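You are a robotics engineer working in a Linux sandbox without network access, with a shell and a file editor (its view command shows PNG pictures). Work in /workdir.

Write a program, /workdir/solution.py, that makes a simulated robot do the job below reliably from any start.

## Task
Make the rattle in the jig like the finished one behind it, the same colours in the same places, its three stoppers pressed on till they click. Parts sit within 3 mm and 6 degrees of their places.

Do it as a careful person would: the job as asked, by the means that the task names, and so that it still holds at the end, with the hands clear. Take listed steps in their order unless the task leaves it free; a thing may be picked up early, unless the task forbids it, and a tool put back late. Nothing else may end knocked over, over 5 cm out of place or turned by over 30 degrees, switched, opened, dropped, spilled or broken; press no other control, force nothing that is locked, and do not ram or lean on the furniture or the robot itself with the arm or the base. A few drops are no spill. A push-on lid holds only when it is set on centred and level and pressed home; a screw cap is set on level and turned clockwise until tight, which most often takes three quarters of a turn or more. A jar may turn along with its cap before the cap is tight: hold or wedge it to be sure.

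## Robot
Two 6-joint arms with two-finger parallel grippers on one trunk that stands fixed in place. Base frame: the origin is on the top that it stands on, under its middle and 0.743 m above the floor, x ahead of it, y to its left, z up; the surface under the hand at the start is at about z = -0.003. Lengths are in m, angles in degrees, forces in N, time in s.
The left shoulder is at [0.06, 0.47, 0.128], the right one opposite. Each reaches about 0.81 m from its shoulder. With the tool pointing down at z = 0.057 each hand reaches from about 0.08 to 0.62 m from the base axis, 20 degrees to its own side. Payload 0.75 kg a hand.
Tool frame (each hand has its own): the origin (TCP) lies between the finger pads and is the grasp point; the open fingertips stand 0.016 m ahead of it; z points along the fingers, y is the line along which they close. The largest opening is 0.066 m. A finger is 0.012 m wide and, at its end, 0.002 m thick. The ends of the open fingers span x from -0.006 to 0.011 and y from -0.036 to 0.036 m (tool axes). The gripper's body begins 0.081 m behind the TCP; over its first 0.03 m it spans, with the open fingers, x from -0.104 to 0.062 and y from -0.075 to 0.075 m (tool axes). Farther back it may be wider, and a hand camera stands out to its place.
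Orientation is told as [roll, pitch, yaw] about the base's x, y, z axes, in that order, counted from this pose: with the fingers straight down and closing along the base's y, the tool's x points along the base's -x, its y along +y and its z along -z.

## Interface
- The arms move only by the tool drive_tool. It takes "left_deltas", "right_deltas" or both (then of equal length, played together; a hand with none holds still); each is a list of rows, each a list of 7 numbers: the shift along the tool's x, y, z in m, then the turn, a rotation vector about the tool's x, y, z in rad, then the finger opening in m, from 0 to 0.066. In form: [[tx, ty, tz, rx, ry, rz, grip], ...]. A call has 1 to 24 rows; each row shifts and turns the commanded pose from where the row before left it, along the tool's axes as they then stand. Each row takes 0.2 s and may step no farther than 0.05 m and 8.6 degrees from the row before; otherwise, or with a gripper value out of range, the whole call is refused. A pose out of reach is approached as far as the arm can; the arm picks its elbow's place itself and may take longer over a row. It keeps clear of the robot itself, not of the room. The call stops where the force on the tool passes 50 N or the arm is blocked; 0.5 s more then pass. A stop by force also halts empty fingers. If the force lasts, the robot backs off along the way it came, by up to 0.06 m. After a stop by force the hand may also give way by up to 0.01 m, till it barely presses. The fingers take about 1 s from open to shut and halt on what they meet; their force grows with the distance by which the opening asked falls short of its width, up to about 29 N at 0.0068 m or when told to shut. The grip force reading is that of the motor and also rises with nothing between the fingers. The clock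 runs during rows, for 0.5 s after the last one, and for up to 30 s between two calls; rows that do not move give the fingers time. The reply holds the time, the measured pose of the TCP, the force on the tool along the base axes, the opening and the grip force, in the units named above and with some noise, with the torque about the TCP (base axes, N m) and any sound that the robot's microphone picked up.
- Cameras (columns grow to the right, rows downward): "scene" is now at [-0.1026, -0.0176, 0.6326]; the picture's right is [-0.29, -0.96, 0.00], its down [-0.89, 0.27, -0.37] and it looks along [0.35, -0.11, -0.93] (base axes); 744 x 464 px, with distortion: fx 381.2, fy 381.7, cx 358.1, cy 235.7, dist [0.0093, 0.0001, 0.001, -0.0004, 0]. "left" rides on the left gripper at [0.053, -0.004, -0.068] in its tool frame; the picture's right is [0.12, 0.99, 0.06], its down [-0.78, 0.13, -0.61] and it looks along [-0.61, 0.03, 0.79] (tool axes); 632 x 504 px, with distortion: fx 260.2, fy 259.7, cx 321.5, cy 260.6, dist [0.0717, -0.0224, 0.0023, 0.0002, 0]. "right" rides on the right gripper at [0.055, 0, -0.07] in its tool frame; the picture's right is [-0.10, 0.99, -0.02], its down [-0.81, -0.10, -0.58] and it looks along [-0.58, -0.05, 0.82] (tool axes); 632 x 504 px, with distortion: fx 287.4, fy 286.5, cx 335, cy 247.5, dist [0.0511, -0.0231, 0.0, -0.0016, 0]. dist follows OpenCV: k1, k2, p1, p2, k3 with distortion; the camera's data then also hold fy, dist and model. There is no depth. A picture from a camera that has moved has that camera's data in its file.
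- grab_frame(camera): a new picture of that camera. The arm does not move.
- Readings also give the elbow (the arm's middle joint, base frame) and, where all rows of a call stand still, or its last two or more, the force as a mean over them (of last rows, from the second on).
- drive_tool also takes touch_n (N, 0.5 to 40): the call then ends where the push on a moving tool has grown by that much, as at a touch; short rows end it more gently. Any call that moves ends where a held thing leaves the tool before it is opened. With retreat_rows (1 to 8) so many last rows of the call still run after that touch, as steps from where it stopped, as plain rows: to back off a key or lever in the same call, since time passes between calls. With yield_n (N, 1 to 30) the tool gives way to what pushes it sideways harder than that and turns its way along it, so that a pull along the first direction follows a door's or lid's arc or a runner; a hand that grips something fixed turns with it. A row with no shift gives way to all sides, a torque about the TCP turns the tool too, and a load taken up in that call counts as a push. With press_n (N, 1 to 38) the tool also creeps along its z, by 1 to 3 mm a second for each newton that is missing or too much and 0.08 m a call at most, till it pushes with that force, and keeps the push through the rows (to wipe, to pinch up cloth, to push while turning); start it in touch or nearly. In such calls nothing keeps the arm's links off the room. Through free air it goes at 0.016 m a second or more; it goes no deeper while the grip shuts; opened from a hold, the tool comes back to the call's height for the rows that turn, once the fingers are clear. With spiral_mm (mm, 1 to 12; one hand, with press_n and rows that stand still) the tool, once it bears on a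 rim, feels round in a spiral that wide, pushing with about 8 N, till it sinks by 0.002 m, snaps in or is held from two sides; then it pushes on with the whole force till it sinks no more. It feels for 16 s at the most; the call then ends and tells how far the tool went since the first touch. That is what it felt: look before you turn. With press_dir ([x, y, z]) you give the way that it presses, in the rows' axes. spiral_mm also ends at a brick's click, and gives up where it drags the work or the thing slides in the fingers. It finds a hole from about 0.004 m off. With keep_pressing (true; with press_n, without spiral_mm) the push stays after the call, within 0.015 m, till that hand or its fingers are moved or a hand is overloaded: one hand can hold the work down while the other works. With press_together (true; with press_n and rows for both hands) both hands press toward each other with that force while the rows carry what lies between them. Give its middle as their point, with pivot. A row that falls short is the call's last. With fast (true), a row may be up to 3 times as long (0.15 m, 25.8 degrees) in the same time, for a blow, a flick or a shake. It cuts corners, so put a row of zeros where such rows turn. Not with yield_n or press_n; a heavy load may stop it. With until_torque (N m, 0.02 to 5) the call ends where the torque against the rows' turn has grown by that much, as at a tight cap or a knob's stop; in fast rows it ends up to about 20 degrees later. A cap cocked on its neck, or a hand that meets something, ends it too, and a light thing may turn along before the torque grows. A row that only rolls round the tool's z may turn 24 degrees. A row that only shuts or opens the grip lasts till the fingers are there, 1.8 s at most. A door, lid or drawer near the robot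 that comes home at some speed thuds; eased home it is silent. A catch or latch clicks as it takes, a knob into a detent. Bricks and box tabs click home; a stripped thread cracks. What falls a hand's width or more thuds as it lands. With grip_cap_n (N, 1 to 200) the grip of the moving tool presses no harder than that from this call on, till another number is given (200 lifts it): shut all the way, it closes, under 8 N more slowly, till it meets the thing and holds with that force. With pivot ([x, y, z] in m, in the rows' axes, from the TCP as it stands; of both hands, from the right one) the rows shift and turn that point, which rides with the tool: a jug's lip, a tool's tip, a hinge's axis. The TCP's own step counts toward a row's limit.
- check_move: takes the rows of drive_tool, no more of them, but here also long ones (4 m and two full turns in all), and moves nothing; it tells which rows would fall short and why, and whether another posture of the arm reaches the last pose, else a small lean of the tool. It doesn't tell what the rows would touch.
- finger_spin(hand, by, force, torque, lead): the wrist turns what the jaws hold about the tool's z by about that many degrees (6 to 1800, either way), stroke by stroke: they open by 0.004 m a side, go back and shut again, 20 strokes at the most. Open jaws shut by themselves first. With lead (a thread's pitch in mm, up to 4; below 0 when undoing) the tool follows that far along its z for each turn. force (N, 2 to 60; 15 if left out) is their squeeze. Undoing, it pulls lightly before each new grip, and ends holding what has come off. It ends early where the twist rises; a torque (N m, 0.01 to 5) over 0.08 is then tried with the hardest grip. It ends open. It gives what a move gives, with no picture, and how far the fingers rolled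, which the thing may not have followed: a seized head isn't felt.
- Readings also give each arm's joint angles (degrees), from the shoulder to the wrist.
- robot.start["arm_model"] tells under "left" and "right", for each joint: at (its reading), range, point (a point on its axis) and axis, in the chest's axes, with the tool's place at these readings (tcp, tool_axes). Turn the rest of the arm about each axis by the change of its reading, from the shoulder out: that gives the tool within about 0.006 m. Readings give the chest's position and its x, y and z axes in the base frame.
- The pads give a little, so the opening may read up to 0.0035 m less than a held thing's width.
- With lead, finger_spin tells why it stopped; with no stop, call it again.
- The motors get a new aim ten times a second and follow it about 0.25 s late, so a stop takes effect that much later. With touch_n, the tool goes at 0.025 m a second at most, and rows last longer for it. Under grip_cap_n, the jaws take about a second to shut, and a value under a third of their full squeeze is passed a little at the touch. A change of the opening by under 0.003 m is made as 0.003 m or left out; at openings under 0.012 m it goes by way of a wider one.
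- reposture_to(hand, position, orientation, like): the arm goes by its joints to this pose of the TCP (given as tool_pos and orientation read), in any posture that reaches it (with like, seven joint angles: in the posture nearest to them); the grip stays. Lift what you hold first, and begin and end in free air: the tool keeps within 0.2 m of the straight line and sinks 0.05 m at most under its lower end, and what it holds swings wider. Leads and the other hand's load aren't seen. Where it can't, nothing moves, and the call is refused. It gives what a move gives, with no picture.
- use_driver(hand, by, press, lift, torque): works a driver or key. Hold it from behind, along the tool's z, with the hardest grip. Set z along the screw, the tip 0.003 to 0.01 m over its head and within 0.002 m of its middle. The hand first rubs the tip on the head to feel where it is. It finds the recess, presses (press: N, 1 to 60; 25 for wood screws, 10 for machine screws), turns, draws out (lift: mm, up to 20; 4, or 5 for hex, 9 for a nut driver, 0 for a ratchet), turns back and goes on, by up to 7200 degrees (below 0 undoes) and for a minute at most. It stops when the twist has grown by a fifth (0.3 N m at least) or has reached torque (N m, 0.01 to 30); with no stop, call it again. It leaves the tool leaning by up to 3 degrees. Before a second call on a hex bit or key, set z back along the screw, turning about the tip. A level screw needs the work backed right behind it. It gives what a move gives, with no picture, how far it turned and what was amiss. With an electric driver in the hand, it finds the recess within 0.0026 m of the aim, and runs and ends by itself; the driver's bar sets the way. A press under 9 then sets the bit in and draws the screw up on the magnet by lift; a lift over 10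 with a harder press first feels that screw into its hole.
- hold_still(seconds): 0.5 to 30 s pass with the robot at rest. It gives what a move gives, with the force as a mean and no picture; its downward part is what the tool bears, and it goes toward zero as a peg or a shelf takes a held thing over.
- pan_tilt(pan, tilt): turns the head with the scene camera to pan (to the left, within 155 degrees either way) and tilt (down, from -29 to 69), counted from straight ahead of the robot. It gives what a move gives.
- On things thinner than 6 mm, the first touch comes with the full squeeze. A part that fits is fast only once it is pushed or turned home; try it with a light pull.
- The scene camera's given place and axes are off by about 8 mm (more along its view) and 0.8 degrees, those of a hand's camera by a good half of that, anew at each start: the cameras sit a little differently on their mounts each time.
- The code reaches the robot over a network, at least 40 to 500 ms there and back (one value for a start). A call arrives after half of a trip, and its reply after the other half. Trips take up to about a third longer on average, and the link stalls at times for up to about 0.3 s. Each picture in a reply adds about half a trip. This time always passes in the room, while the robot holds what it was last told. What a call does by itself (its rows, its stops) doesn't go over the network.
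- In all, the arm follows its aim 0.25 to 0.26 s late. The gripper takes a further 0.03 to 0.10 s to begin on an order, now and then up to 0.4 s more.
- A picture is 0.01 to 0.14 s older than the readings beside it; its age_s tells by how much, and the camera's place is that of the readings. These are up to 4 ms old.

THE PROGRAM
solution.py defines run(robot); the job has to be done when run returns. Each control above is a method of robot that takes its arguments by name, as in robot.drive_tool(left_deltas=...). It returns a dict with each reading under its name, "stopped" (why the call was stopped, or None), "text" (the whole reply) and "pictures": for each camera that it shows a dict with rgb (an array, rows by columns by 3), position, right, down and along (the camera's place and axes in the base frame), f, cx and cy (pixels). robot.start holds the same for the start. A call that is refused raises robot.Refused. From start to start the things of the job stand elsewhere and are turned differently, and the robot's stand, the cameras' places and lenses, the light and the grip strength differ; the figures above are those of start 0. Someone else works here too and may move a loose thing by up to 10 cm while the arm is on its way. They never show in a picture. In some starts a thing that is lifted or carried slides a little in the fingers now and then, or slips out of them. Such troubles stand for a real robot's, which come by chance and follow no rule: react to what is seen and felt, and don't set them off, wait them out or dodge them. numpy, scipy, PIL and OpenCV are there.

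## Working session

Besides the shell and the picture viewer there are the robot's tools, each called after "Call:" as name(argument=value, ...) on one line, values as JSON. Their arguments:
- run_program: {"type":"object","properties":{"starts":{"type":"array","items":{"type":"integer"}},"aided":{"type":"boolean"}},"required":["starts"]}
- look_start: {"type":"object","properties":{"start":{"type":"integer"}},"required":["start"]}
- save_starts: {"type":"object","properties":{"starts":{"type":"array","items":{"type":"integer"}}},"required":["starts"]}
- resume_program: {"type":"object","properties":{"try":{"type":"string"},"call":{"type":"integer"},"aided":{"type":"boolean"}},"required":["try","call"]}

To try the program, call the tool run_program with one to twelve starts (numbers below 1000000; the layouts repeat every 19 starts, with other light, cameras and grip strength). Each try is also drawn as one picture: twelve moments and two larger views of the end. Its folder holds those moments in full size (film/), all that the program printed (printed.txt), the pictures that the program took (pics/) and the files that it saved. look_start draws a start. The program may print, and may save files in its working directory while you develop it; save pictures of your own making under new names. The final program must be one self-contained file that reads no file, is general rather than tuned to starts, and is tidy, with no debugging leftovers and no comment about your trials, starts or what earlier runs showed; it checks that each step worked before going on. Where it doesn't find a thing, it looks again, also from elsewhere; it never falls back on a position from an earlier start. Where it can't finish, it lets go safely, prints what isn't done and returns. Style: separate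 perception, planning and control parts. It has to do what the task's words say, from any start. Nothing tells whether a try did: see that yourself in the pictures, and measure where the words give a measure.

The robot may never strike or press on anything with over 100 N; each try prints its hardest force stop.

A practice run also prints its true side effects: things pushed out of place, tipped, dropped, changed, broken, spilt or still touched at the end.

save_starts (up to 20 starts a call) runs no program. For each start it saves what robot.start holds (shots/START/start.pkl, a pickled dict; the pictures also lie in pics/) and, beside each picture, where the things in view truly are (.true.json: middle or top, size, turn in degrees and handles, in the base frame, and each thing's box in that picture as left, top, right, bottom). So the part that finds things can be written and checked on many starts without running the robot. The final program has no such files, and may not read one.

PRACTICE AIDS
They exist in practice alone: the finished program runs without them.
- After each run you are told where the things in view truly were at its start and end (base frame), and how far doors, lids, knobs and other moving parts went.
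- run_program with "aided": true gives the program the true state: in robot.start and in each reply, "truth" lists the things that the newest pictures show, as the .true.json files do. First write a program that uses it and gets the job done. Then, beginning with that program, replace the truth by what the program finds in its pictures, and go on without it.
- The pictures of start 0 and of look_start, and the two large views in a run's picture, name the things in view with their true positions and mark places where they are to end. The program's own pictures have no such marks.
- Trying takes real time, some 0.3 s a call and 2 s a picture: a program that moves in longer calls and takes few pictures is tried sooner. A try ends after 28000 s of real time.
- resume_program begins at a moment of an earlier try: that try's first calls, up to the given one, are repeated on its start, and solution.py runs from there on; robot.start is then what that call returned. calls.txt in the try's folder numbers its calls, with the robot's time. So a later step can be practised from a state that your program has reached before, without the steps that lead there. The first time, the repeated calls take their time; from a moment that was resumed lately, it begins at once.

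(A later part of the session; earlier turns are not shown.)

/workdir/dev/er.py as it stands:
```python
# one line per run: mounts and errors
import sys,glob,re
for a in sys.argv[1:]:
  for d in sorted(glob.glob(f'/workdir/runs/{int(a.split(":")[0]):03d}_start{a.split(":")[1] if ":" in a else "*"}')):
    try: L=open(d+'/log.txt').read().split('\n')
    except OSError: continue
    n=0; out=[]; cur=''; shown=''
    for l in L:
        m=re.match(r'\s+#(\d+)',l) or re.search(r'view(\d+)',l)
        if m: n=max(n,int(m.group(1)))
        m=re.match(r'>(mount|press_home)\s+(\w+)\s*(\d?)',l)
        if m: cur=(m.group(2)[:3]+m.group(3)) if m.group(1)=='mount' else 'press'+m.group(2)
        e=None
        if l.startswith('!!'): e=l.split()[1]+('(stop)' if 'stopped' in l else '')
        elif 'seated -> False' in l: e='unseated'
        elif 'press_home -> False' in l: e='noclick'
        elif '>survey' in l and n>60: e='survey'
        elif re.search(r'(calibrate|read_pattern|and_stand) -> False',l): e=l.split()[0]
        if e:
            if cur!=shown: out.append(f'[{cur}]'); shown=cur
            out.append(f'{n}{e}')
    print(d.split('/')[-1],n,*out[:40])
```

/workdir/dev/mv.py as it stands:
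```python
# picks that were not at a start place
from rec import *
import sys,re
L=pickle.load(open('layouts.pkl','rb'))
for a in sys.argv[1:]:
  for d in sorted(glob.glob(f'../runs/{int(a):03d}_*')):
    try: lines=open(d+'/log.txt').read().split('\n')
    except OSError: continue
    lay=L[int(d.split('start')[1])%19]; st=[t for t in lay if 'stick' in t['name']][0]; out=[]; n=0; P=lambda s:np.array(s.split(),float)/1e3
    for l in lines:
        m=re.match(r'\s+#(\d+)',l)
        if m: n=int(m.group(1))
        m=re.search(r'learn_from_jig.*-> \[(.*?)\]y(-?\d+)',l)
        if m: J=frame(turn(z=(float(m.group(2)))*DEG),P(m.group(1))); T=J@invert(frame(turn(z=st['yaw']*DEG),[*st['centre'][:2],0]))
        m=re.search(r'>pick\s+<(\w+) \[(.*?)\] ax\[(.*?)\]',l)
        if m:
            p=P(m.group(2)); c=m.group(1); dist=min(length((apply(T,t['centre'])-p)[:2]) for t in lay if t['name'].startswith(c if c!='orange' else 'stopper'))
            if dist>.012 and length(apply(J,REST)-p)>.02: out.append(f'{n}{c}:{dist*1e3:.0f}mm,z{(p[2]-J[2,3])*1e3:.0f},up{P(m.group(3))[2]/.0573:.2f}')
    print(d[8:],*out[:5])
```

Call:
run_program(starts=[4,36,31,106,114,118,105,120])

```text
start 4: the program ran to its end; ended at 1020 s after 657 calls; force stops 0; side effects: none; picture: runs/025_start4/film.png
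truly, at the start (base frame, m): red bottle top middle [0.357, 0.355, 0.014], turned 73.0 degrees; white bead middle [0.187, -0.366, -0.002], turned 88.0 degrees; yellow bottle top middle [0.419, 0.297, 0.014], turned 93.0 degrees; green bottle top middle [0.359, 0.295, 0.014], turned -81.0 degrees; black bead middle [0.165, -0.209, -0.002], turned 60.0 degrees; red bottle top middle [0.419, 0.358, 0.014], turned 87.0 degrees; yellow bottle top middle [0.36, 0.236, 0.014], turned 88.0 degrees; blue bead middle [0.37, -0.265, -0.002], turned -117.0 degrees; green bottle top middle [0.421, 0.24, 0.014], turned -87.0 degrees; stopper middle [0.303, -0.202, 0.009], turned 116.0 degrees; stopper middle [0.304, -0.306, 0.009], turned -29.0 degrees; stopper middle [0.302, -0.425, -0.002], turned 3.0 degrees; bead board middle [0.278, -0.284, -0.001], turned -87.0 degrees; bottle top board middle [0.389, 0.297, 0.003], turned -89.0 degrees; rattle stick middle [0.253, -0.004, 0.025], turned -89.0 degrees; finished rattle middle [0.483, -0.001, 0.099], turned -89.0 degrees
truly, at the end (base frame, m): red bottle top middle [0.255, -0.047, 0.031], turned -85.0 degrees; yellow bottle top middle [0.256, -0.109, 0.014], turned -71.0 degrees; green bottle top middle [0.256, -0.109, 0.031], turned 125.0 degrees; red bottle top middle [0.253, 0.013, 0.014], turned 134.0 degrees; yellow bottle top middle [0.254, 0.014, 0.031], turned -60.0 degrees; blue bead middle [0.255, -0.109, 0.025], turned -135.0 degrees; green bottle top middle [0.255, -0.047, 0.014], turned 73.0 degrees; stopper middle [0.253, 0.014, 0.05], turned 6.0 degrees; stopper middle [0.255, -0.109, 0.05], turned 15.0 degrees; stopper middle [0.254, -0.048, 0.05], turned 0.0 degrees; bead board middle [0.278, -0.284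, -0.001], turned -87.0 degrees; bottle top board middle [0.388, 0.301, 0.003], turned -89.0 degrees
calls 657 cpu 91 filled [4, 4, 4] 50pick 85sight 509find_stick

start 36: the program ran to its end; ended at 832 s after 634 calls; force stops 0; side effects: none; picture: runs/025_start36/film.png
truly, at the start (base frame, m): red bottle top middle [0.279, 0.281, 0.021], turned 133.0 degrees; white bead middle [0.47, -0.37, 0.016], turned 32.0 degrees; yellow bottle top middle [0.309, 0.224, 0.021], turned 111.0 degrees; green bottle top middle [0.244, 0.191, 0.021], turned -50.0 degrees; black bead middle [0.206, -0.144, 0.003], turned -58.0 degrees; red bottle top middle [0.339, 0.162, 0.021], turned 101.0 degrees; yellow bottle top middle [0.215, 0.252, 0.021], turned -94.0 degrees; blue bead middle [0.328, -0.26, 0.014], turned 80.0 degrees; green bottle top middle [0.276, 0.132, 0.021], turned -65.0 degrees; stopper middle [0.441, -0.321, 0.016], turned 161.0 degrees; stopper middle [0.404, -0.444, 0.016], turned -118.0 degrees; stopper middle [0.502, -0.431, 0.016], turned -55.0 degrees; rattle stick middle [0.29, -0.091, 0.034], turned -85.0 degrees; finished rattle middle [0.519, -0.072, 0.103], turned -85.0 degrees; bottle top board middle [0.277, 0.207, 0.008], turned -64.0 degrees; bead board middle [0.424, -0.385, 0.004], turned -66.0 degrees
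truly, at the end (base frame, m): red bottle top middle [0.295, -0.139, 0.041], turned 2.0 degrees; yellow bottle top middle [0.301, -0.208, 0.022], turned -30.0 degrees; green bottle top middle [0.301, -0.208, 0.041], turned -176.0 degrees; red bottle top middle [0.29, -0.07, 0.022], turned -42.0 degrees; yellow bottle top middle [0.289, -0.069, 0.041], turned 76.0 degrees; blue bead middle [0.301, -0.208, 0.034], turned 135.0 degrees; green bottle top middle [0.296, -0.139, 0.022], turned -173.0 degrees; stopper middle [0.3, -0.208, 0.062], turned -166.0 degrees; stopper middle [0.294, -0.139, 0.062], turned -111.0 degrees; stopper middle [0.289, -0.069, 0.062], turned -55.0 degrees; bead board middle [0.424, -0.385, 0.004], turned -66.0 degrees; bottle top board middle [0.276, 0.208, 0.008], turned -64.0 degrees; rattle stick middle [0.29, -0.091, 0.034], turned -85.0 degrees
calls 634 cpu 93 filled [4, 4, 4] 206sight

start 31: the program ran to its end; ended at 717 s after 576 calls; force stops 0; side effects: none; picture: runs/025_start31/film.png
truly, at the start (base frame, m): red bottle top middle [0.198, 0.201, 0.015], turned -104.0 degrees; white bead middle [0.454, -0.242, -0.001], turned -123.0 degrees; yellow bottle top middle [0.203, 0.147, 0.015], turned -81.0 degrees; green bottle top middle [0.131, 0.254, 0.015], turned -74.0 degrees; black bead middle [0.437, -0.367, -0.001], turned -168.0 degrees; red bottle top middle [0.136, 0.197, 0.015], turned -88.0 degrees; yellow bottle top middle [0.143, 0.14, 0.015], turned -92.0 degrees; blue bead middle [0.29, -0.275, -0.001], turned 142.0 degrees; green bottle top middle [0.192, 0.261, 0.015], turned -61.0 degrees; stopper middle [0.368, -0.261, -0.001], turned 153.0 degrees; stopper middle [0.336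, -0.346, 0.01], turned 116.0 degrees; stopper middle [0.345, -0.425, 0.01], turned 131.0 degrees; rattle stick middle [0.301, -0.081, 0.026], turned -83.0 degrees; finished rattle middle [0.53, -0.054, 0.1], turned -83.0 degrees; bottle top board middle [0.168, 0.2, 0.004], turned -85.0 degrees; bead board middle [0.311, -0.386, 0.0], turned -66.0 degrees
truly, at the end (base frame, m): red bottle top middle [0.301, -0.063, 0.015], turned 151.0 degrees; yellow bottle top middle [0.3, -0.063, 0.032], turned 175.0 degrees; green bottle top middle [0.315, -0.183, 0.032], turned -173.0 degrees; black bead middle [0.307, -0.124, 0.026], turned -165.0 degrees; red bottle top middle [0.308, -0.123, 0.032], turned 176.0 degrees; yellow bottle top middle [0.315, -0.184, 0.015], turned 171.0 degrees; blue bead middle [0.314, -0.183, 0.026], turned 116.0 degrees; green bottle top middle [0.307, -0.123, 0.015], turned -175.0 degrees; stopper middle [0.3, -0.064, 0.05], turned 122.0 degrees; stopper middle [0.307, -0.124, 0.05], turned 100.0 degrees; stopper middle [0.314, -0.183, 0.05], turned 133.0 degrees; bead board middle [0.311, -0.386, 0.0], turned -66.0 degrees; bottle top board middle [0.166, 0.201, 0.004], turned -84.0 degrees; rattle stick middle [0.302, -0.082, 0.026], turned -83.0 degrees
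calls 576 cpu 55 filled [4, 4, 4]

start 106: the program ran to its end; ended at 1148 s after 894 calls; force stops 0; side effects: none; picture: runs/025_start106/film.png
truly, at the start (base frame, m): red bottle top middle [0.295, 0.179, 0.024], turned 97.0 degrees; white bead middle [0.298, -0.288, 0.02], turned 87.0 degrees; yellow bottle top middle [0.287, 0.304, 0.024], turned 110.0 degrees; green bottle top middle [0.352, 0.31, 0.024], turned -84.0 degrees; black bead middle [0.365, -0.046, 0.007], turned 116.0 degrees; red bottle top middle [0.363, 0.185, 0.024], turned -77.0 degrees; yellow bottle top middle [0.29, 0.241, 0.024], turned -79.0 degrees; blue bead middle [0.34, -0.063, 0.007], turned -40.0 degrees; green bottle top middle [0.357, 0.248, 0.024], turned -108.0 degrees; stopper middle [0.33, -0.307, 0.02], turned 40.0 degrees; stopper middle [0.38, -0.305, 0.02], turned -153.0 degrees; stopper middle [0.315, -0.487, 0.007], turned 109.0 degrees; finished rattle middle [0.479, -0.053, 0.108], turned -85.0 degrees; rattle stick middle [0.249, -0.072, 0.037], turned -85.0 degrees; bottle top board middle [0.324, 0.244, 0.012], turned -85.0 degrees; bead board middle [0.346, -0.346, 0.008], turned -46.0 degrees
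truly, at the end (base frame, m): red bottle top middle [0.246, -0.051, 0.025], turned -34.0 degrees; yellow bottle top middle [0.246, -0.051, 0.043], turned -31.0 degrees; green bottle top middle [0.257, -0.183, 0.043], turned 122.0 degrees; red bottle top middle [0.252, -0.118, 0.043], turned 147.0 degrees; yellow bottle top middle [0.257, -0.182, 0.025], turned 78.0 degrees; blue bead middle [0.258, -0.183, 0.036], turned -132.0 degrees; green bottle top middle [0.251, -0.117, 0.025], turned 123.0 degrees; stopper middle [0.247, -0.051, 0.063], turned 9.0 degrees; stopper middle [0.252, -0.117, 0.063], turned -173.0 degrees; stopper middle [0.258, -0.183, 0.063], turned 45.0 degrees; bead board middle [0.346, -0.346, 0.008], turned -46.0 degrees; bottle top board middle [0.321, 0.246, 0.012], turned -85.0 degrees; rattle stick middle [0.249, -0.071, 0.037], turned -85.0 degrees
calls 894 cpu 89 filled [4, 4, 4] 172pick 655check_held 730check_held 811check_held

start 114: the program ran to its end; ended at 1032 s after 641 calls; force stops 0; side effects: none; picture: runs/025_start114/film.png
truly, at the start (base frame, m): red bottle top middle [0.127, 0.276, 0.021], turned 94.0 degrees; white bead middle [0.169, -0.35, 0.005], turned 107.0 degrees; yellow bottle top middle [0.142, 0.214, 0.021], turned -76.0 degrees; green bottle top middle [0.063, 0.257, 0.021], turned -68.0 degrees; black bead middle [0.358, -0.095, 0.005], turned -108.0 degrees; red bottle top middle [0.08, 0.199, 0.021], turned 112.0 degrees; yellow bottle top middle [0.095, 0.137, 0.021], turned 109.0 degrees; blue bead middle [0.318, -0.485, 0.005], turned -47.0 degrees; green bottle top middle [0.158, 0.154, 0.021], turned 89.0 degrees; stopper middle [0.295, -0.258, 0.017], turned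 -97.0 degrees; stopper middle [0.259, -0.337, 0.017], turned -16.0 degrees; stopper middle [0.268, -0.42, 0.017], turned 8.0 degrees; bead board middle [0.267, -0.344, 0.006], turned -79.0 degrees; bottle top board middle [0.112, 0.205, 0.01], turned -75.0 degrees; finished rattle middle [0.462, -0.057, 0.105], turned -86.0 degrees
truly, at the end (base frame, m): red bottle top middle [0.236, -0.118, 0.04], turned -13.0 degrees; white bead middle [0.232, -0.053, 0.033], turned 36.0 degrees; yellow bottle top middle [0.241, -0.184, 0.022], turned -176.0 degrees; green bottle top middle [0.24, -0.183, 0.04], turned -160.0 degrees; black bead middle [0.236, -0.118, 0.033], turned 95.0 degrees; red bottle top middle [0.232, -0.054, 0.022], turned 28.0 degrees; yellow bottle top middle [0.231, -0.053, 0.04], turned -32.0 degrees; blue bead middle [0.24, -0.184, 0.033], turned -46.0 degrees; green bottle top middle [0.236, -0.119, 0.022], turned -30.0 degrees; stopper middle [0.236, -0.119, 0.06], turned -133.0 degrees; stopper middle [0.24, -0.184, 0.06], turned -41.0 degrees; stopper middle [0.231, -0.053, 0.06], turned 1.0 degrees; bead board middle [0.267, -0.344, 0.006], turned -79.0 degrees; bottle top board middle [0.111, 0.209, 0.01], turned -75.0 degrees; rattle stick middle [0.233, -0.073, 0.034], turned -86.0 degrees
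calls 641 cpu 109 filled [4, 4, 4]

start 118: the program ran to its end; ended at 786 s after 629 calls; force stops 0; side effects: none; picture: runs/025_start118/film.png
truly, at the start (base frame, m): red bottle top middle [0.357, 0.354, 0.014], turned 73.0 degrees; white bead middle [0.187, -0.366, -0.002], turned 88.0 degrees; yellow bottle top middle [0.419, 0.297, 0.014], turned 93.0 degrees; green bottle top middle [0.359, 0.295, 0.014], turned -81.0 degrees; black bead middle [0.165, -0.209, -0.002], turned 60.0 degrees; red bottle top middle [0.419, 0.358, 0.014], turned 87.0 degrees; yellow bottle top middle [0.36, 0.237, 0.014], turned 88.0 degrees; blue bead middle [0.37, -0.265, -0.002], turned -117.0 degrees; green bottle top middle [0.421, 0.24, 0.014], turned -87.0 degrees; stopper middle [0.303, -0.202, 0.009], turned 116.0 degrees; stopper middle [0.304, -0.306, 0.009], turned -29.0 degrees; stopper middle [0.302, -0.425, -0.002], turned 3.0 degrees; rattle stick middle [0.253, -0.004, 0.025], turned -89.0 degrees; finished rattle middle [0.483, -0.001, 0.099], turned -89.0 degrees; bottle top board middle [0.389, 0.297, 0.003], turned -89.0 degrees; bead board middle [0.278, -0.284, -0.001], turned -87.0 degrees
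truly, at the end (base frame, m): red bottle top middle [0.254, -0.049, 0.031], turned -89.0 degrees; yellow bottle top middle [0.255, -0.109, 0.014], turned -61.0 degrees; green bottle top middle [0.256, -0.109, 0.031], turned 129.0 degrees; red bottle top middle [0.254, 0.014, 0.014], turned -141.0 degrees; yellow bottle top middle [0.253, 0.013, 0.031], turned -138.0 degrees; green bottle top middle [0.254, -0.047, 0.014], turned 85.0 degrees; stopper middle [0.255, -0.109, 0.05], turned 73.0 degrees; stopper middle [0.254, -0.048, 0.05], turned -61.0 degrees; stopper middle [0.253, 0.014, 0.05], turned -4.0 degrees; bead board middle [0.278, -0.284, -0.001], turned -87.0 degrees; bottle top board middle [0.388, 0.298, 0.003], turned -90.0 degrees
calls 629 cpu 67 filled [4, 4, 4] 51pick 221pick 337pick

start 105: the program ran to its end; ended at 1738 s after 917 calls; force stops 0; side effects: none; picture: runs/025_start105/film.png
truly, at the start (base frame, m): red bottle top middle [0.212, -0.282, 0.023], turned 112.0 degrees; white bead middle [0.318, 0.336, 0.018], turned -141.0 degrees; yellow bottle top middle [0.187, -0.227, 0.023], turned -75.0 degrees; green bottle top middle [0.292, -0.311, 0.023], turned -51.0 degrees; black bead middle [0.241, 0.243, 0.007], turned -146.0 degrees; red bottle top middle [0.269, -0.256, 0.023], turned 108.0 degrees; yellow bottle top middle [0.246, -0.201, 0.023], turned 122.0 degrees; blue bead middle [0.285, 0.159, 0.007], turned -105.0 degrees; green bottle top middle [0.235, -0.336, 0.023], turned 104.0 degrees; stopper middle [0.315, 0.298, 0.018], turned -57.0 degrees; stopper middle [0.345, 0.316, 0.018], turned 77.0 degrees; rattle stick middle [0.342, 0.027, 0.034], turned 91.0 degrees; finished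 rattle middle [0.112, 0.024, 0.108], turned 91.0 degrees; bottle top board middle [0.241, -0.269, 0.011], turned 114.0 degrees; bead board middle [0.366, 0.345, 0.008], turned 82.0 degrees
truly, at the end (base frame, m): red bottle top middle [0.341, 0.008, 0.023], turned -119.0 degrees; white bead middle [0.342, 0.009, 0.034], turned 47.0 degrees; yellow bottle top middle [0.341, 0.132, 0.023], turned 52.0 degrees; green bottle top middle [0.34, 0.134, 0.04], turned 128.0 degrees; red bottle top middle [0.341, 0.069, 0.04], turned -115.0 degrees; yellow bottle top middle [0.342, 0.009, 0.04], turned 37.0 degrees; green bottle top middle [0.341, 0.07, 0.023], turned -107.0 degrees; stopper middle [0.34, 0.133, 0.059], turned 153.0 degrees; stopper middle [0.341, 0.07, 0.059], turned -80.0 degrees; stopper middle [0.342, 0.008, 0.059], turned 44.0 degrees; bead board middle [0.366, 0.345, 0.008], turned 82.0 degrees; bottle top board middle [0.239, -0.27, 0.011], turned 114.0 degrees
calls 917 cpu 139 filled [4, 4, 4] 350go 446go 469sight 630go

start 120: the program ran to its end; ended at 832 s after 596 calls; force stops 0; side effects: none; picture: runs/025_start120/film.png
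truly, at the start (base frame, m): red bottle top middle [0.372, 0.114, 0.022], turned -145.0 degrees; white bead middle [0.131, -0.196, 0.006], turned 153.0 degrees; yellow bottle top middle [0.423, 0.076, 0.022], turned 45.0 degrees; green bottle top middle [0.498, 0.172, 0.022], turned -141.0 degrees; black bead middle [-0.06, -0.111, 0.006], turned 134.0 degrees; red bottle top middle [0.448, 0.21, 0.022], turned 68.0 degrees; yellow bottle top middle [0.463, 0.124, 0.022], turned -115.0 degrees; blue bead middle [0.16, -0.114, 0.006], turned -174.0 degrees; green bottle top middle [0.411, 0.164, 0.022], turned 49.0 degrees; stopper middle [0.028, -0.206, 0.017], turned 61.0 degrees; stopper middle [-0.004, -0.25, 0.017], turned -67.0 degrees; stopper middle [-0.043, -0.315, 0.017], turned -123.0 degrees; finished rattle middle [0.354, -0.145, 0.106], turned -131.0 degrees; rattle stick middle [0.18, 0.005, 0.034], turned -131.0 degrees; bottle top board middle [0.437, 0.143, 0.011], turned -128.0 degrees
truly, at the end (base frame, m): red bottle top middle [0.195, 0.021, 0.023], turned 37.0 degrees; white bead middle [0.193, 0.02, 0.034], turned 40.0 degrees; yellow bottle top middle [0.194, 0.02, 0.04], turned -162.0 degrees; green bottle top middle [0.11, -0.075, 0.04], turned 31.0 degrees; black bead middle [0.152, -0.028, 0.034], turned -172.0 degrees; red bottle top middle [0.152, -0.029, 0.04], turned -116.0 degrees; yellow bottle top middle [0.111, -0.076, 0.023], turned 3.0 degrees; blue bead middle [0.11, -0.075, 0.034], turned 6.0 degrees; green bottle top middle [0.151, -0.028, 0.023], turned -113.0 degrees; stopper middle [0.194, 0.02, 0.06], turned -74.0 degrees; stopper middle [0.152, -0.028, 0.06], turned 151.0 degrees; stopper middle [0.11, -0.076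, 0.06], turned 65.0 degrees; finished rattle middle [0.354, -0.145, 0.106], turned -131.0 degrees; bead board middle [-0.018, -0.264, 0.007], turned -109.0 degrees; rattle stick middle [0.181, 0.006, 0.034], turned -131.0 degrees; bottle top board middle [0.437, 0.144, 0.011], turned -128.0 degrees
calls 596 cpu 59 filled [4, 4, 4] 163pick
```

```bash
cd /workdir && cp -r src /tmp/src_025 && python3 dev/er.py 25; cd dev; python3 mv.py 25; cat bad.py; python3 bad.py 25:106,25:105,25:4,25:36
```

```text
025_start105 917 [blu2] 267survey 271survey [yel0] 350go(stop) 352survey 360unseated 446go(stop) 448survey 469sight 630go(stop) 632survey
025_start106 894 [yel2] 172pick [ora2] 655check_held 666unseated 730check_held 745unseated 811check_held 822unseated
025_start114 641 [whi0] 199survey 210survey 221survey 233survey
025_start118 629 [red0] 51pick [whi0] 221pick [yel0] 337pick(stop)
025_start120 596 [yel2] 163pick
025_start31 576
025_start36 634 [whi0] 206sight
025_start4 657 [red0] 50pick 85sight [ora0] 509find_stick 520unseated
025_start105 376yellow:230mm,z2,up-1.00 402yellow:431mm,z1,up-1.00 433yellow:438mm,z2,up-1.00 466yellow:451mm,z1,up-1.00 487yellow:448mm,z2,up-1.00
025_start106 677orange:294mm,z9,up0.03 699orange:296mm,z10,up1.00 748orange:295mm,z9,up0.01 781orange:296mm,z8,up1.00 825orange:301mm,z8,up0.03
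025_start114
025_start118
025_start120
025_start31
025_start36 224white:68mm,z21,up1.00
025_start4 90red:318mm,z17,up0.88 523orange:169mm,z8,up1.00
# re-run all sight/check_held/seated fits with the present code; show the worst
from rec import *
import sys,collections
ims=[]; res=collections.defaultdict(list)
for r in sys.argv[1].split(','):
  for e in recs(r,('fit_thing',)):
    if e['ctx'][-1] not in ('sight','check_held','seated'): continue
    v=e['args'][0]; n=fit_thing(*e['args']); ok=confirmed(v,n)
    own=outline_contrast(v,n)[0]
    res[n.colour].append((n.score,own))
    ims.append((min((n.score-.55)*2,(own-.1)*3),crop(v,n,f"{r}#{v.n} {e['ctx'][-1][:5]}\nq{n.score:.2f} {own:.2f} {'' if ok else 'NO'}",180,prior=e['args'][1])))
for c,a in res.items(): print(c,len(a),'min',np.min(a,0).round(2),'p10',np.percentile(a,10,axis=0).round(2))
ims.sort(key=lambda x:x[0]); cv2.imwrite('v.png',mont([i for _,i in ims[:int(sys.argv[2]) if len(sys.argv)>2 else 16]],8))Traceback (most recent call last):
  File "/workdir/dev/bad.py", line 8, in <module>
    v=e['args'][0]; n=fit_thing(*e['args']); ok=confirmed(v,n)
                                                ^^^^^^^^^
NameError: name 'confirmed' is not defined
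```

View /workdir/dev/v.png

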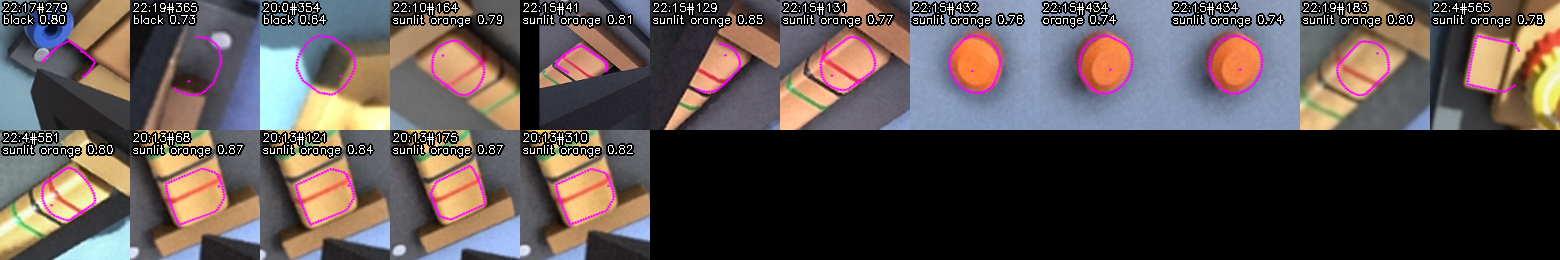

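```bash
cd /workdir && ls && wc -l src/* && cat dev/build.py
```

```text
dev
pics
runs
shots
solution.py
src
start0
  141 src/10_geometry.py
  105 src/20_things.py
  172 src/30_views.py
  246 src/32_jig.py
  155 src/34_parts.py
  152 src/36_bench.py
  215 src/40_planning.py
  141 src/50_control.py
  404 src/60_job.py
 1731 total
import sys,glob,os
os.chdir('/workdir')
src='\n\n'.join(open(f).read() for f in sorted(glob.glob('src/*.py')))
open('dev/S.py','w').write(src)
if len(sys.argv)>1:
    extra=''.join('\n\n'+open(f'dev/{a}.py').read() for a in sys.argv[1:] if a!='final')
    open('solution.py','w').write(src+extra)
print(src.count('\n'),'lines')
```

```bash
cd /workdir && cat src/60_job*
```

```text
# ======================================================================================
# The job
# ======================================================================================


SQUEEZE = {CAP: 12, BEAD: 20, STOPPER: 20}  # newtons at the most
PINCH = (200, 4)  # hard, to shut against the table's friction, then light, lest the cone be squeezed out


class GiveUp(Exception):
    """The job cannot be finished."""


class Assembler:
    def __init__(self, robot):
        start = robot.start
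        kinematics = {side: Kinematics(start["arm_model"][side], start["chest position"]) for side in SIDES}
        brackets = {side: invert(read_pose(start, side)) @ View(side, start["pictures"][side]).nominal for side in SIDES}
        self.robot = robot
        self.calibration = Calibration(kinematics, brackets)
        self.bench = Bench(self.calibration)
        self.planner = Planner(self.bench)
        self.arms = {side: Arm(robot, side, self.calibration) for side in SIDES}
        self.parked = set()
        self.arm = self.arms["right"]
        self.held = None  # the part in the working hand, in the tool's frame
        self.passed = None  # a part that has just been laid on the handle
        self.unchecked = False  # whether a part has been at a pin since that pin was last looked at
        self.setbacks = 0
        self.pattern = None

    @property
    def variation(self):
        """An angle that changes with each setback, so that a step is not tried the same way again."""
        return (0, 35, -35, 70, -70)[self.setbacks % 5] * DEG

    # ---- moving about

    def go(self, poses, width=None):
        """Take the working arm to the first of these poses to which there is a clear path."""
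        arm = self.arm
        width = arm.width if width is None else width
        for pose in itertools.islice(poses, 6):
            path = self.planner.route(arm.side, arm.pose, pose, max(width, arm.opening))
            if path is not None:
                self.parked.discard(arm.side)
                arm.width = min(width, MAX_OPENING)
                arm.follow(path)
                return pose
        raise NoWay(f"the {arm.side} arm has no clear way")

    def park(self, *sides):
        for side in sorted(set(sides) - self.parked):
            self.arm = self.arms[side]
            self.go(self.planner.parkings(side))
            self.parked.add(side)

    def work_with(self, side):
        self.park(*set(SIDES) - {side})
        self.arm = self.arms[side]
        return self.arm

    def hand_view(self, point, yaw, height, behind, aside=0.0):
        """A view of a point by the working hand, or None if the hand cannot get there."""
        try:
            self.go(self.planner.viewpoints(self.arm.side, point, yaw, height, behind, aside), MAX_OPENING)
        except NoWay:
            return None
        return self.arm.look()

    def head_view(self, pan=0.0, tilt=60.0):
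        self.robot.pan_tilt(pan=pan, tilt=tilt)
        view = View("scene", self.robot.grab_frame(camera="scene")["pictures"]["scene"])
        self.calibration.place(view)
        return view

    # ---- getting ready

    def find_jig_and_stand(self):
        for side, arm in self.arms.items():
            raised = shifted(arm.pose, UP * np.clip(0.22 - arm.pose[2, 3], 0, 0.02))
            drawn_in = self.planner.drawn_in(side, self.planner.bearing(side, raised[:3, 3]))
            arm.follow(self.planner.swing(side, raised, drawn_in, 0)[1:])
        for pan, tilt in HEAD_POSES:
            view = self.head_view(pan, tilt)
            if self.calibration.find_jig(view) and self.bench.find_stand(view):
                return True
        return False

    def calibrate(self, side):
        """Show a hand's camera the jig from several sides."""
        self.work_with(side)
        calibration = self.calibration
        near, far = (0.09, 0.0) if side == self.planner.threading_side() else (-0.09, -0.03)
        views, fitted, before = [], 0, (calibration.state, calibration.covariance)
        for x, swerve, height in ((near, 0, 0.22), (far, 60, 0.18), (near, 120, 0.18), (near, -60, 0.18), (far, -100, 0.18),
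                                  (far, 30, 0.25), (near, -30, 0.25), (near, 90, 0.2), (far, 0, 0.18)):
            point = apply(calibration.jig(), [x, 0, PADDLE_TOP])
            view = self.hand_view(point, self.planner.bearing(side, point) + swerve * DEG + self.variation, height, height / 4)
            if view is not None:
                views.append(view)
                fitted += calibration.track_jig(view, first=fitted == 0) is not None
            if fitted >= 5:
                break
        if fitted >= 4 and calibration.learn_from_fingers(views):
            return True
        calibration.state, calibration.covariance = before
        return False

    def read_pattern(self):
        """Read the finished rattle's colours till two views agree."""
        self.work_with(self.planner.threading_side())
        readings = []
        for swerve, behind in ((0, 0.18), (12, 0.18), (-12, 0.18), (0, 0.22), (25, 0.22), (-25, 0.22), (0, 0.26)):
            stand = self.bench.stand
            point = apply(stand @ ON_STAND, [PIN_X[1], 0, SEATS[1]])
            view = self.hand_view(point, heading(stand[:, 1]) + swerve * DEG, 0.55 * behind, behind)
            self.pattern = self.bench.read_pattern(view) if view and self.bench.find_stand(view) else None
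            if self.pattern and self.pattern in readings:
                return True
            readings.append(self.pattern)
        return False

    def survey(self, pan=0.0, tilt=60.0):
        """Look over the whole table with the head camera; tells whether parts may lie on it."""
        self.park(*SIDES)
        view = self.head_view(pan, tilt)
        self.calibration.learn_from_jig(view)
        self.bench.find_boards(view)
        self.bench.spot_parts(view)
        return bool(self.bench.parts)

    # ---- finding a part

    def inspect(self, point, height=0.135):
        """Look at a place from two sides; gives the parts that are seen there."""
        self.work_with(self.planner.side_for(point))
        yaw = self.planner.bearing(self.arm.side, point) + self.variation
        views = [self.hand_view(point, yaw, height, height / 5, aside) for aside in (-0.03, 0.03)]
        return self.bench.examine(views, point) if all(views) else []

    def follow_leads(self, colour):
        """Visit the places where the map has a part of this colour; gives the first that is there, or None."""
        for _ in range(8):
            leads = [part for part in self.bench.parts if part.colour == colour]
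            if not leads:
                break
            lead = max(leads, key=lambda part: part.score)
            for part in sorted(self.inspect(lead.centre), key=lambda part: length(part.centre - lead.centre)):
                if (part.colour == colour and length(part.centre - lead.centre) < 0.03
                        and self.planner.side_for(part.centre, self.arm.side) == self.arm.side):
                    return part
            lead.score -= 0.4
            self.bench.parts = [part for part in self.bench.parts if part is not lead] + [lead] * int(lead.score > 3)
            self.setbacks += 1
        return None

    def find(self, colour):
        """A loose part of this colour, with the hand that is to take it at work."""
        if self.passed is not None:
            part, self.passed = self.passed, None
            self.work_with(self.planner.threading_side())
            return part
        searches = [functools.partial(self.survey, *angles) for angles in HEAD_POSES]
        searches += [functools.partial(self.inspect, point, 0.18) for point in self.planner.sweep(SHAPES[colour])]
        for search in searches:
            part = self.follow_leads(colour)
            if part is not None:
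                part.score = JUST_HANDLED
                return part
            self.bench.missing = colour
            search()
        raise GiveUp(f"no {colour} {SHAPES[colour].name} was found")

    # ---- handling a part

    def sight(self, part, search):
        """The part as the working hand sees it now."""
        view = self.arm.look()
        if self.planner.on_rest(part.centre):
            self.calibration.learn_from_jig(view.without([part.points], 10))
        part = refit(view, part, np.radians([2, 2, 8]), 1.2 * MM, search)
        if part is None:
            raise Mishap("the part is no longer where it was")
        return part

    def approach(self, part):
        """Bring the open fingers over a part; gives the grasp that they are set for."""
        for grasp in self.planner.grasps(self.arm.side, part, facing(self.arm.pose) + self.variation)[:16:2]:
            try:
                self.go([shifted(grasp.pose, UP * 22 * MM)], grasp.opening)
                return grasp
            except NoWay:
                continue
        raise Mishap("there is no room for the fingers")

    def straddle(self, part, grasp):
        """Lower the open fingers around a part, evenly on both sides; gives the part as last seen."""
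        arm, planner = self.arm, self.planner

        def pose_for(seen):
            return shifted(grasp.pose, planner.grip_point(seen) - planner.grip_point(part))

        near = self.sight(part, 8 * MM)
        arm.settle(shifted(pose_for(near), UP * 15 * MM), 1 * MM, 3 * MM)
        arm.glide(shifted(pose_for(near), -UP * 8 * MM * grasp.pinch), 4 * MM)
        for _ in range(4):
            near = self.sight(near, 4 * MM)
            miss = apply(invert(arm.pose) @ pose_for(near), PAD) - PAD
            if grasp.pinch or (abs(miss) < np.array([1.5, 0.7 if part.shape is CAP else 1.2, 1.5]) * MM).all():
                break
            arm.settle(pose_for(near), 0.7 * MM, 1.3 * MM)
        return near

    def pick(self, part):
        arm = self.arm
        grasp = self.approach(part)
        near = self.straddle(part, grasp)
        for squeeze in PINCH if grasp.pinch else [SQUEEZE[part.shape]]:
            arm.set_width(2 * part.radius - 7 * MM, squeeze)
        if abs(arm.opening - 2 * part.radius) > (5 if grasp.pinch else 3) * MM:
            raise Mishap("the fingers have not closed squarely on the part")
        held = near.seen_in(invert(arm.pose))
        held.pose[1, 3] = 0
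        if held.shape is BEAD and held.axis[2] > 0:
            held.pose = held.pose @ frame(turn(y=np.pi))
        self.held = held
        self.bench.parts.remove(part)
        arm.rise(0.04 if grasp.pinch else 0.03)
        self.check_held()

    def check_held(self):
        """See how the held part sits in the fingers; gives the view with that part hidden."""
        view = self.arm.look()
        part = refit(view, self.held.seen_in(view.tool), 4 * DEG, 0.7 * MM, 6 * MM)
        if part is None or not self.arm.gripping:
            raise Mishap("the part does not sit in the fingers")
        self.held = part.seen_in(invert(view.tool))
        return view.without([part.points])

    def let_go(self):
        self.arm.set_width(2 * self.held.radius + 12 * MM)
        self.held = None
        self.arm.rise(0.025)

    def lay(self, poses):
        """Lay the held part down with the hand in one of these poses."""
        arm = self.arm
        above = self.go(shifted(pose, UP * 0.02) for pose in poses)
        arm.settle(shifted(above, -UP * 0.012), 1.5 * MM, 3 * MM)
        down = shifted(above, -UP * 0.02)
        arm.glide(down, 4 * MM)
        arm.settle(down, 2.5 * MM, 1.5 * MM)
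        dropped = shifted(arm.pose @ self.held.pose, UP * (down - arm.pose)[2, 3])
        self.bench.parts.append(Thing(self.held.colour, dropped, JUST_HANDLED, np.eye(3) * (3 * MM) ** 2))
        self.let_go()

    def set_down(self):
        """Leave the held part upright for the threading hand: a bottle top on the handle, else on the table."""
        planner, side, held, rest = self.planner, self.arm.side, self.held, self.bench.rest
        taken = any(part.score > SEEN_TWICE and planner.on_rest(part.centre) for part in self.bench.parts)
        if held.shape is CAP and held.axis[2] < -np.cos(40 * DEG) and not taken:
            along = rest[:3, 0] * np.sign(rest[:3, 0] @ (rest[:3, 3] - planner.shoulder(side)))
            self.lay(planner.carries(side, held, rest[:3, 3], heading(along), 20 * DEG))
            self.passed = self.bench.parts[-1]
        else:
            spots = planner.free_spots({side, planner.threading_side()})[:12:3]
            self.lay(pose for lean in (30 * DEG, 130 * DEG) for spot in spots
                     for pose in planner.carries(side, held, spot, planner.bearing(side, spot), lean))

    def recover(self):
        """After a mishap: empty the hand and raise it. A part that it has lost is sought under it first."""
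        arm, held = self.arm, self.held
        if held is not None and arm.gripping:
            arm.rise()
            self.set_down()
            return
        self.held = None
        under_hand = [*apply(arm.pose, PAD)[:2], self.calibration.table + 10 * MM]
        arm.set_width(arm.width + 18 * MM * arm.closed)
        arm.rise()
        if held is not None:
            self.survey()
            self.bench.missing = held.colour
            self.bench.parts.append(Thing(held.colour, frame(origin=under_hand), JUST_HANDLED))

    # ---- at the jig

    def find_stick(self, view):
        stick = self.calibration.track_jig(view)
        if stick is None:
            raise Mishap("the jig is not in view")
        return stick

    def aim(self, pin):
        """The tool's pose in which the mouth of the held part's hole meets the pin's tip, by a new view."""
        tip = apply(self.find_stick(self.check_held()), [PIN_X[pin], 0, PIN_TOP])
        mouth = self.held.centre + self.held.axis * self.held.half * (1 if self.held.shape is CAP else -1)
        return frame(self.arm.pose[:3, :3], tip) @ frame(origin=-mouth)

    def thread(self, pin):
        """Bring the held part over a pin and down on it."""
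        arm, jig = self.arm, self.calibration.jig()
        arm.clicked, self.unchecked = False, True
        point = apply(jig, [PIN_X[pin], 8 * MM, PIN_TOP]) + UP * 0.018
        self.go(self.planner.carries(arm.side, self.held, point, heading(jig[:, 1]), 4 * DEG))
        goal = self.aim(pin)
        for _ in range(4):
            arm.glide(shifted(goal, UP * 11 * MM))
            arm.settle(shifted(goal, UP * 3 * MM), 1.5 * MM, 1.5 * MM)
            goal = self.aim(pin)
            arm.settle(shifted(goal, UP * 3 * MM), 0.6 * MM, 2 * MM)
            arm.glide(shifted(goal, -UP * 10 * MM), 2 * MM)
            goal = goal if arm.clicked else self.aim(pin)
            miss = (goal - arm.pose)[:3, 3]
            if arm.clicked or (miss[2] > 4.5 * MM and length(miss[:2]) < 4.5 * MM):
                self.let_go()
                return
            arm.rise(max(miss[2], 0) + 3 * MM)
        raise Mishap("the part does not go on the pin")

    def seated(self, colour, pin, needed):
        """Whether a part of this colour shows so much of its outline in the next place on a pin."""
        jig, place = self.calibration.jig(), seat(pin, self.calibration.filled[pin])
        arm = self.work_with(self.planner.threading_side())
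        others = (self.hand_view((jig @ place)[:3, 3], heading(jig[:, 1]) + swerve, 0.13, 0.04) for swerve in (0.4, -0.4))
        for view in filter(None, itertools.chain([arm.look()], others)):
            stick = self.calibration.track_jig(view) if length((view.pose - jig @ place)[:3, 3]) < 0.22 else None
            if stick is not None:
                part = refit(view, Thing(colour, stick @ place), 3 * DEG, [0.7 * MM, 0.7 * MM, 4 * MM], 5 * MM)
                if part and part.score > needed and length(part.centre - (stick @ place)[:3, 3]) < 5 * MM:
                    return True
        return False

    def mount(self, colour, pin):
        """Take a part one stage on, to the threading hand or onto the pin; tells whether it is seated."""
        doubtful = self.unchecked
        if not doubtful:
            self.pick(self.find(colour))
            if self.arm.side != self.planner.threading_side() or self.held.axis[2] > -np.cos(26 * DEG):
                self.set_down()
                return False
            self.thread(pin)
        seated, self.unchecked = self.seated(colour, pin, 0.7 if doubtful else 0.5), False
        self.calibration.filled[pin] += seated
        return seated

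    def press_home(self, pin):
        """Press the stopper on a pin with both fingertips; tells whether it has clicked."""
        arm = self.arm
        if not arm.clicked:
            arm.set_width(4.5 * MM)
            top = apply(self.find_stick(arm.look()) @ seat(pin, 3), UP * (STOPPER.half + 1.5 * MM))
            poses = [hand_pose(top, facing(arm.pose), own=TIP), frame(arm.pose[:3, :3], top) @ frame(origin=-TIP)]
            pose = poses[0] if self.planner.reaches(arm.side, poses[0], 0.03) else poses[1]
            arm.settle(shifted(pose, UP * 4 * MM), 0.8 * MM, 2 * MM)
            arm.glide(shifted(pose, -UP * 3 * MM), 2 * MM)
            arm.press()
            arm.rise(0.02)
        return arm.clicked

    # ---- the whole job

    def insist(self, failure, step, *arguments, times=3):
        """Repeat a step till it tells that it has worked, and put the hand in order after each mishap."""
        self.setbacks, upset = 0, False
        for _ in range(times):
            try:
                if upset:
                    self.recover()
                upset = False
                if step(*arguments):
                    return
            except Mishap:
                self.setbacks, upset = self.setbacks + 1, True
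        raise GiveUp(failure)

    def assemble(self):
        self.insist("the jig and the finished rattle were not found", self.find_jig_and_stand)
        for side in sorted(SIDES, key=lambda side: side != self.planner.threading_side()):
            self.insist(f"the {side} hand's camera could not be calibrated", self.calibrate, side)
        self.insist("the finished rattle's colours could not be read", self.read_pattern)
        self.insist("the table could not be looked over", self.survey)
        for layer, pin in itertools.product(range(4), range(3)):
            colour, self.bench.missing = self.pattern[pin][layer], None
            self.insist(f"the {colour} {LAYERS[layer].name} did not get onto pin {pin + 1}", self.mount, colour, pin, times=20)
            if LAYERS[layer] is STOPPER:
                self.insist(f"the stopper on pin {pin + 1} did not click", self.press_home, pin, times=6)

    def withdraw(self):
        """Leave both hands empty and clear of the work."""
        if self.held is not None or self.arm.closed:
            self.recover()
        self.park(*SIDES)
        return True


def run(robot):
    job = Assembler(robot)
    for stage in (job.assemble, functools.partial(job.insist, "the hands could not be drawn back", job.withdraw)):
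        try:
            stage()
        except (GiveUp, robot.Refused) as failure:
            print(f"Not done: {failure}. The three pins hold {job.calibration.filled} of their 4 parts each.")
```

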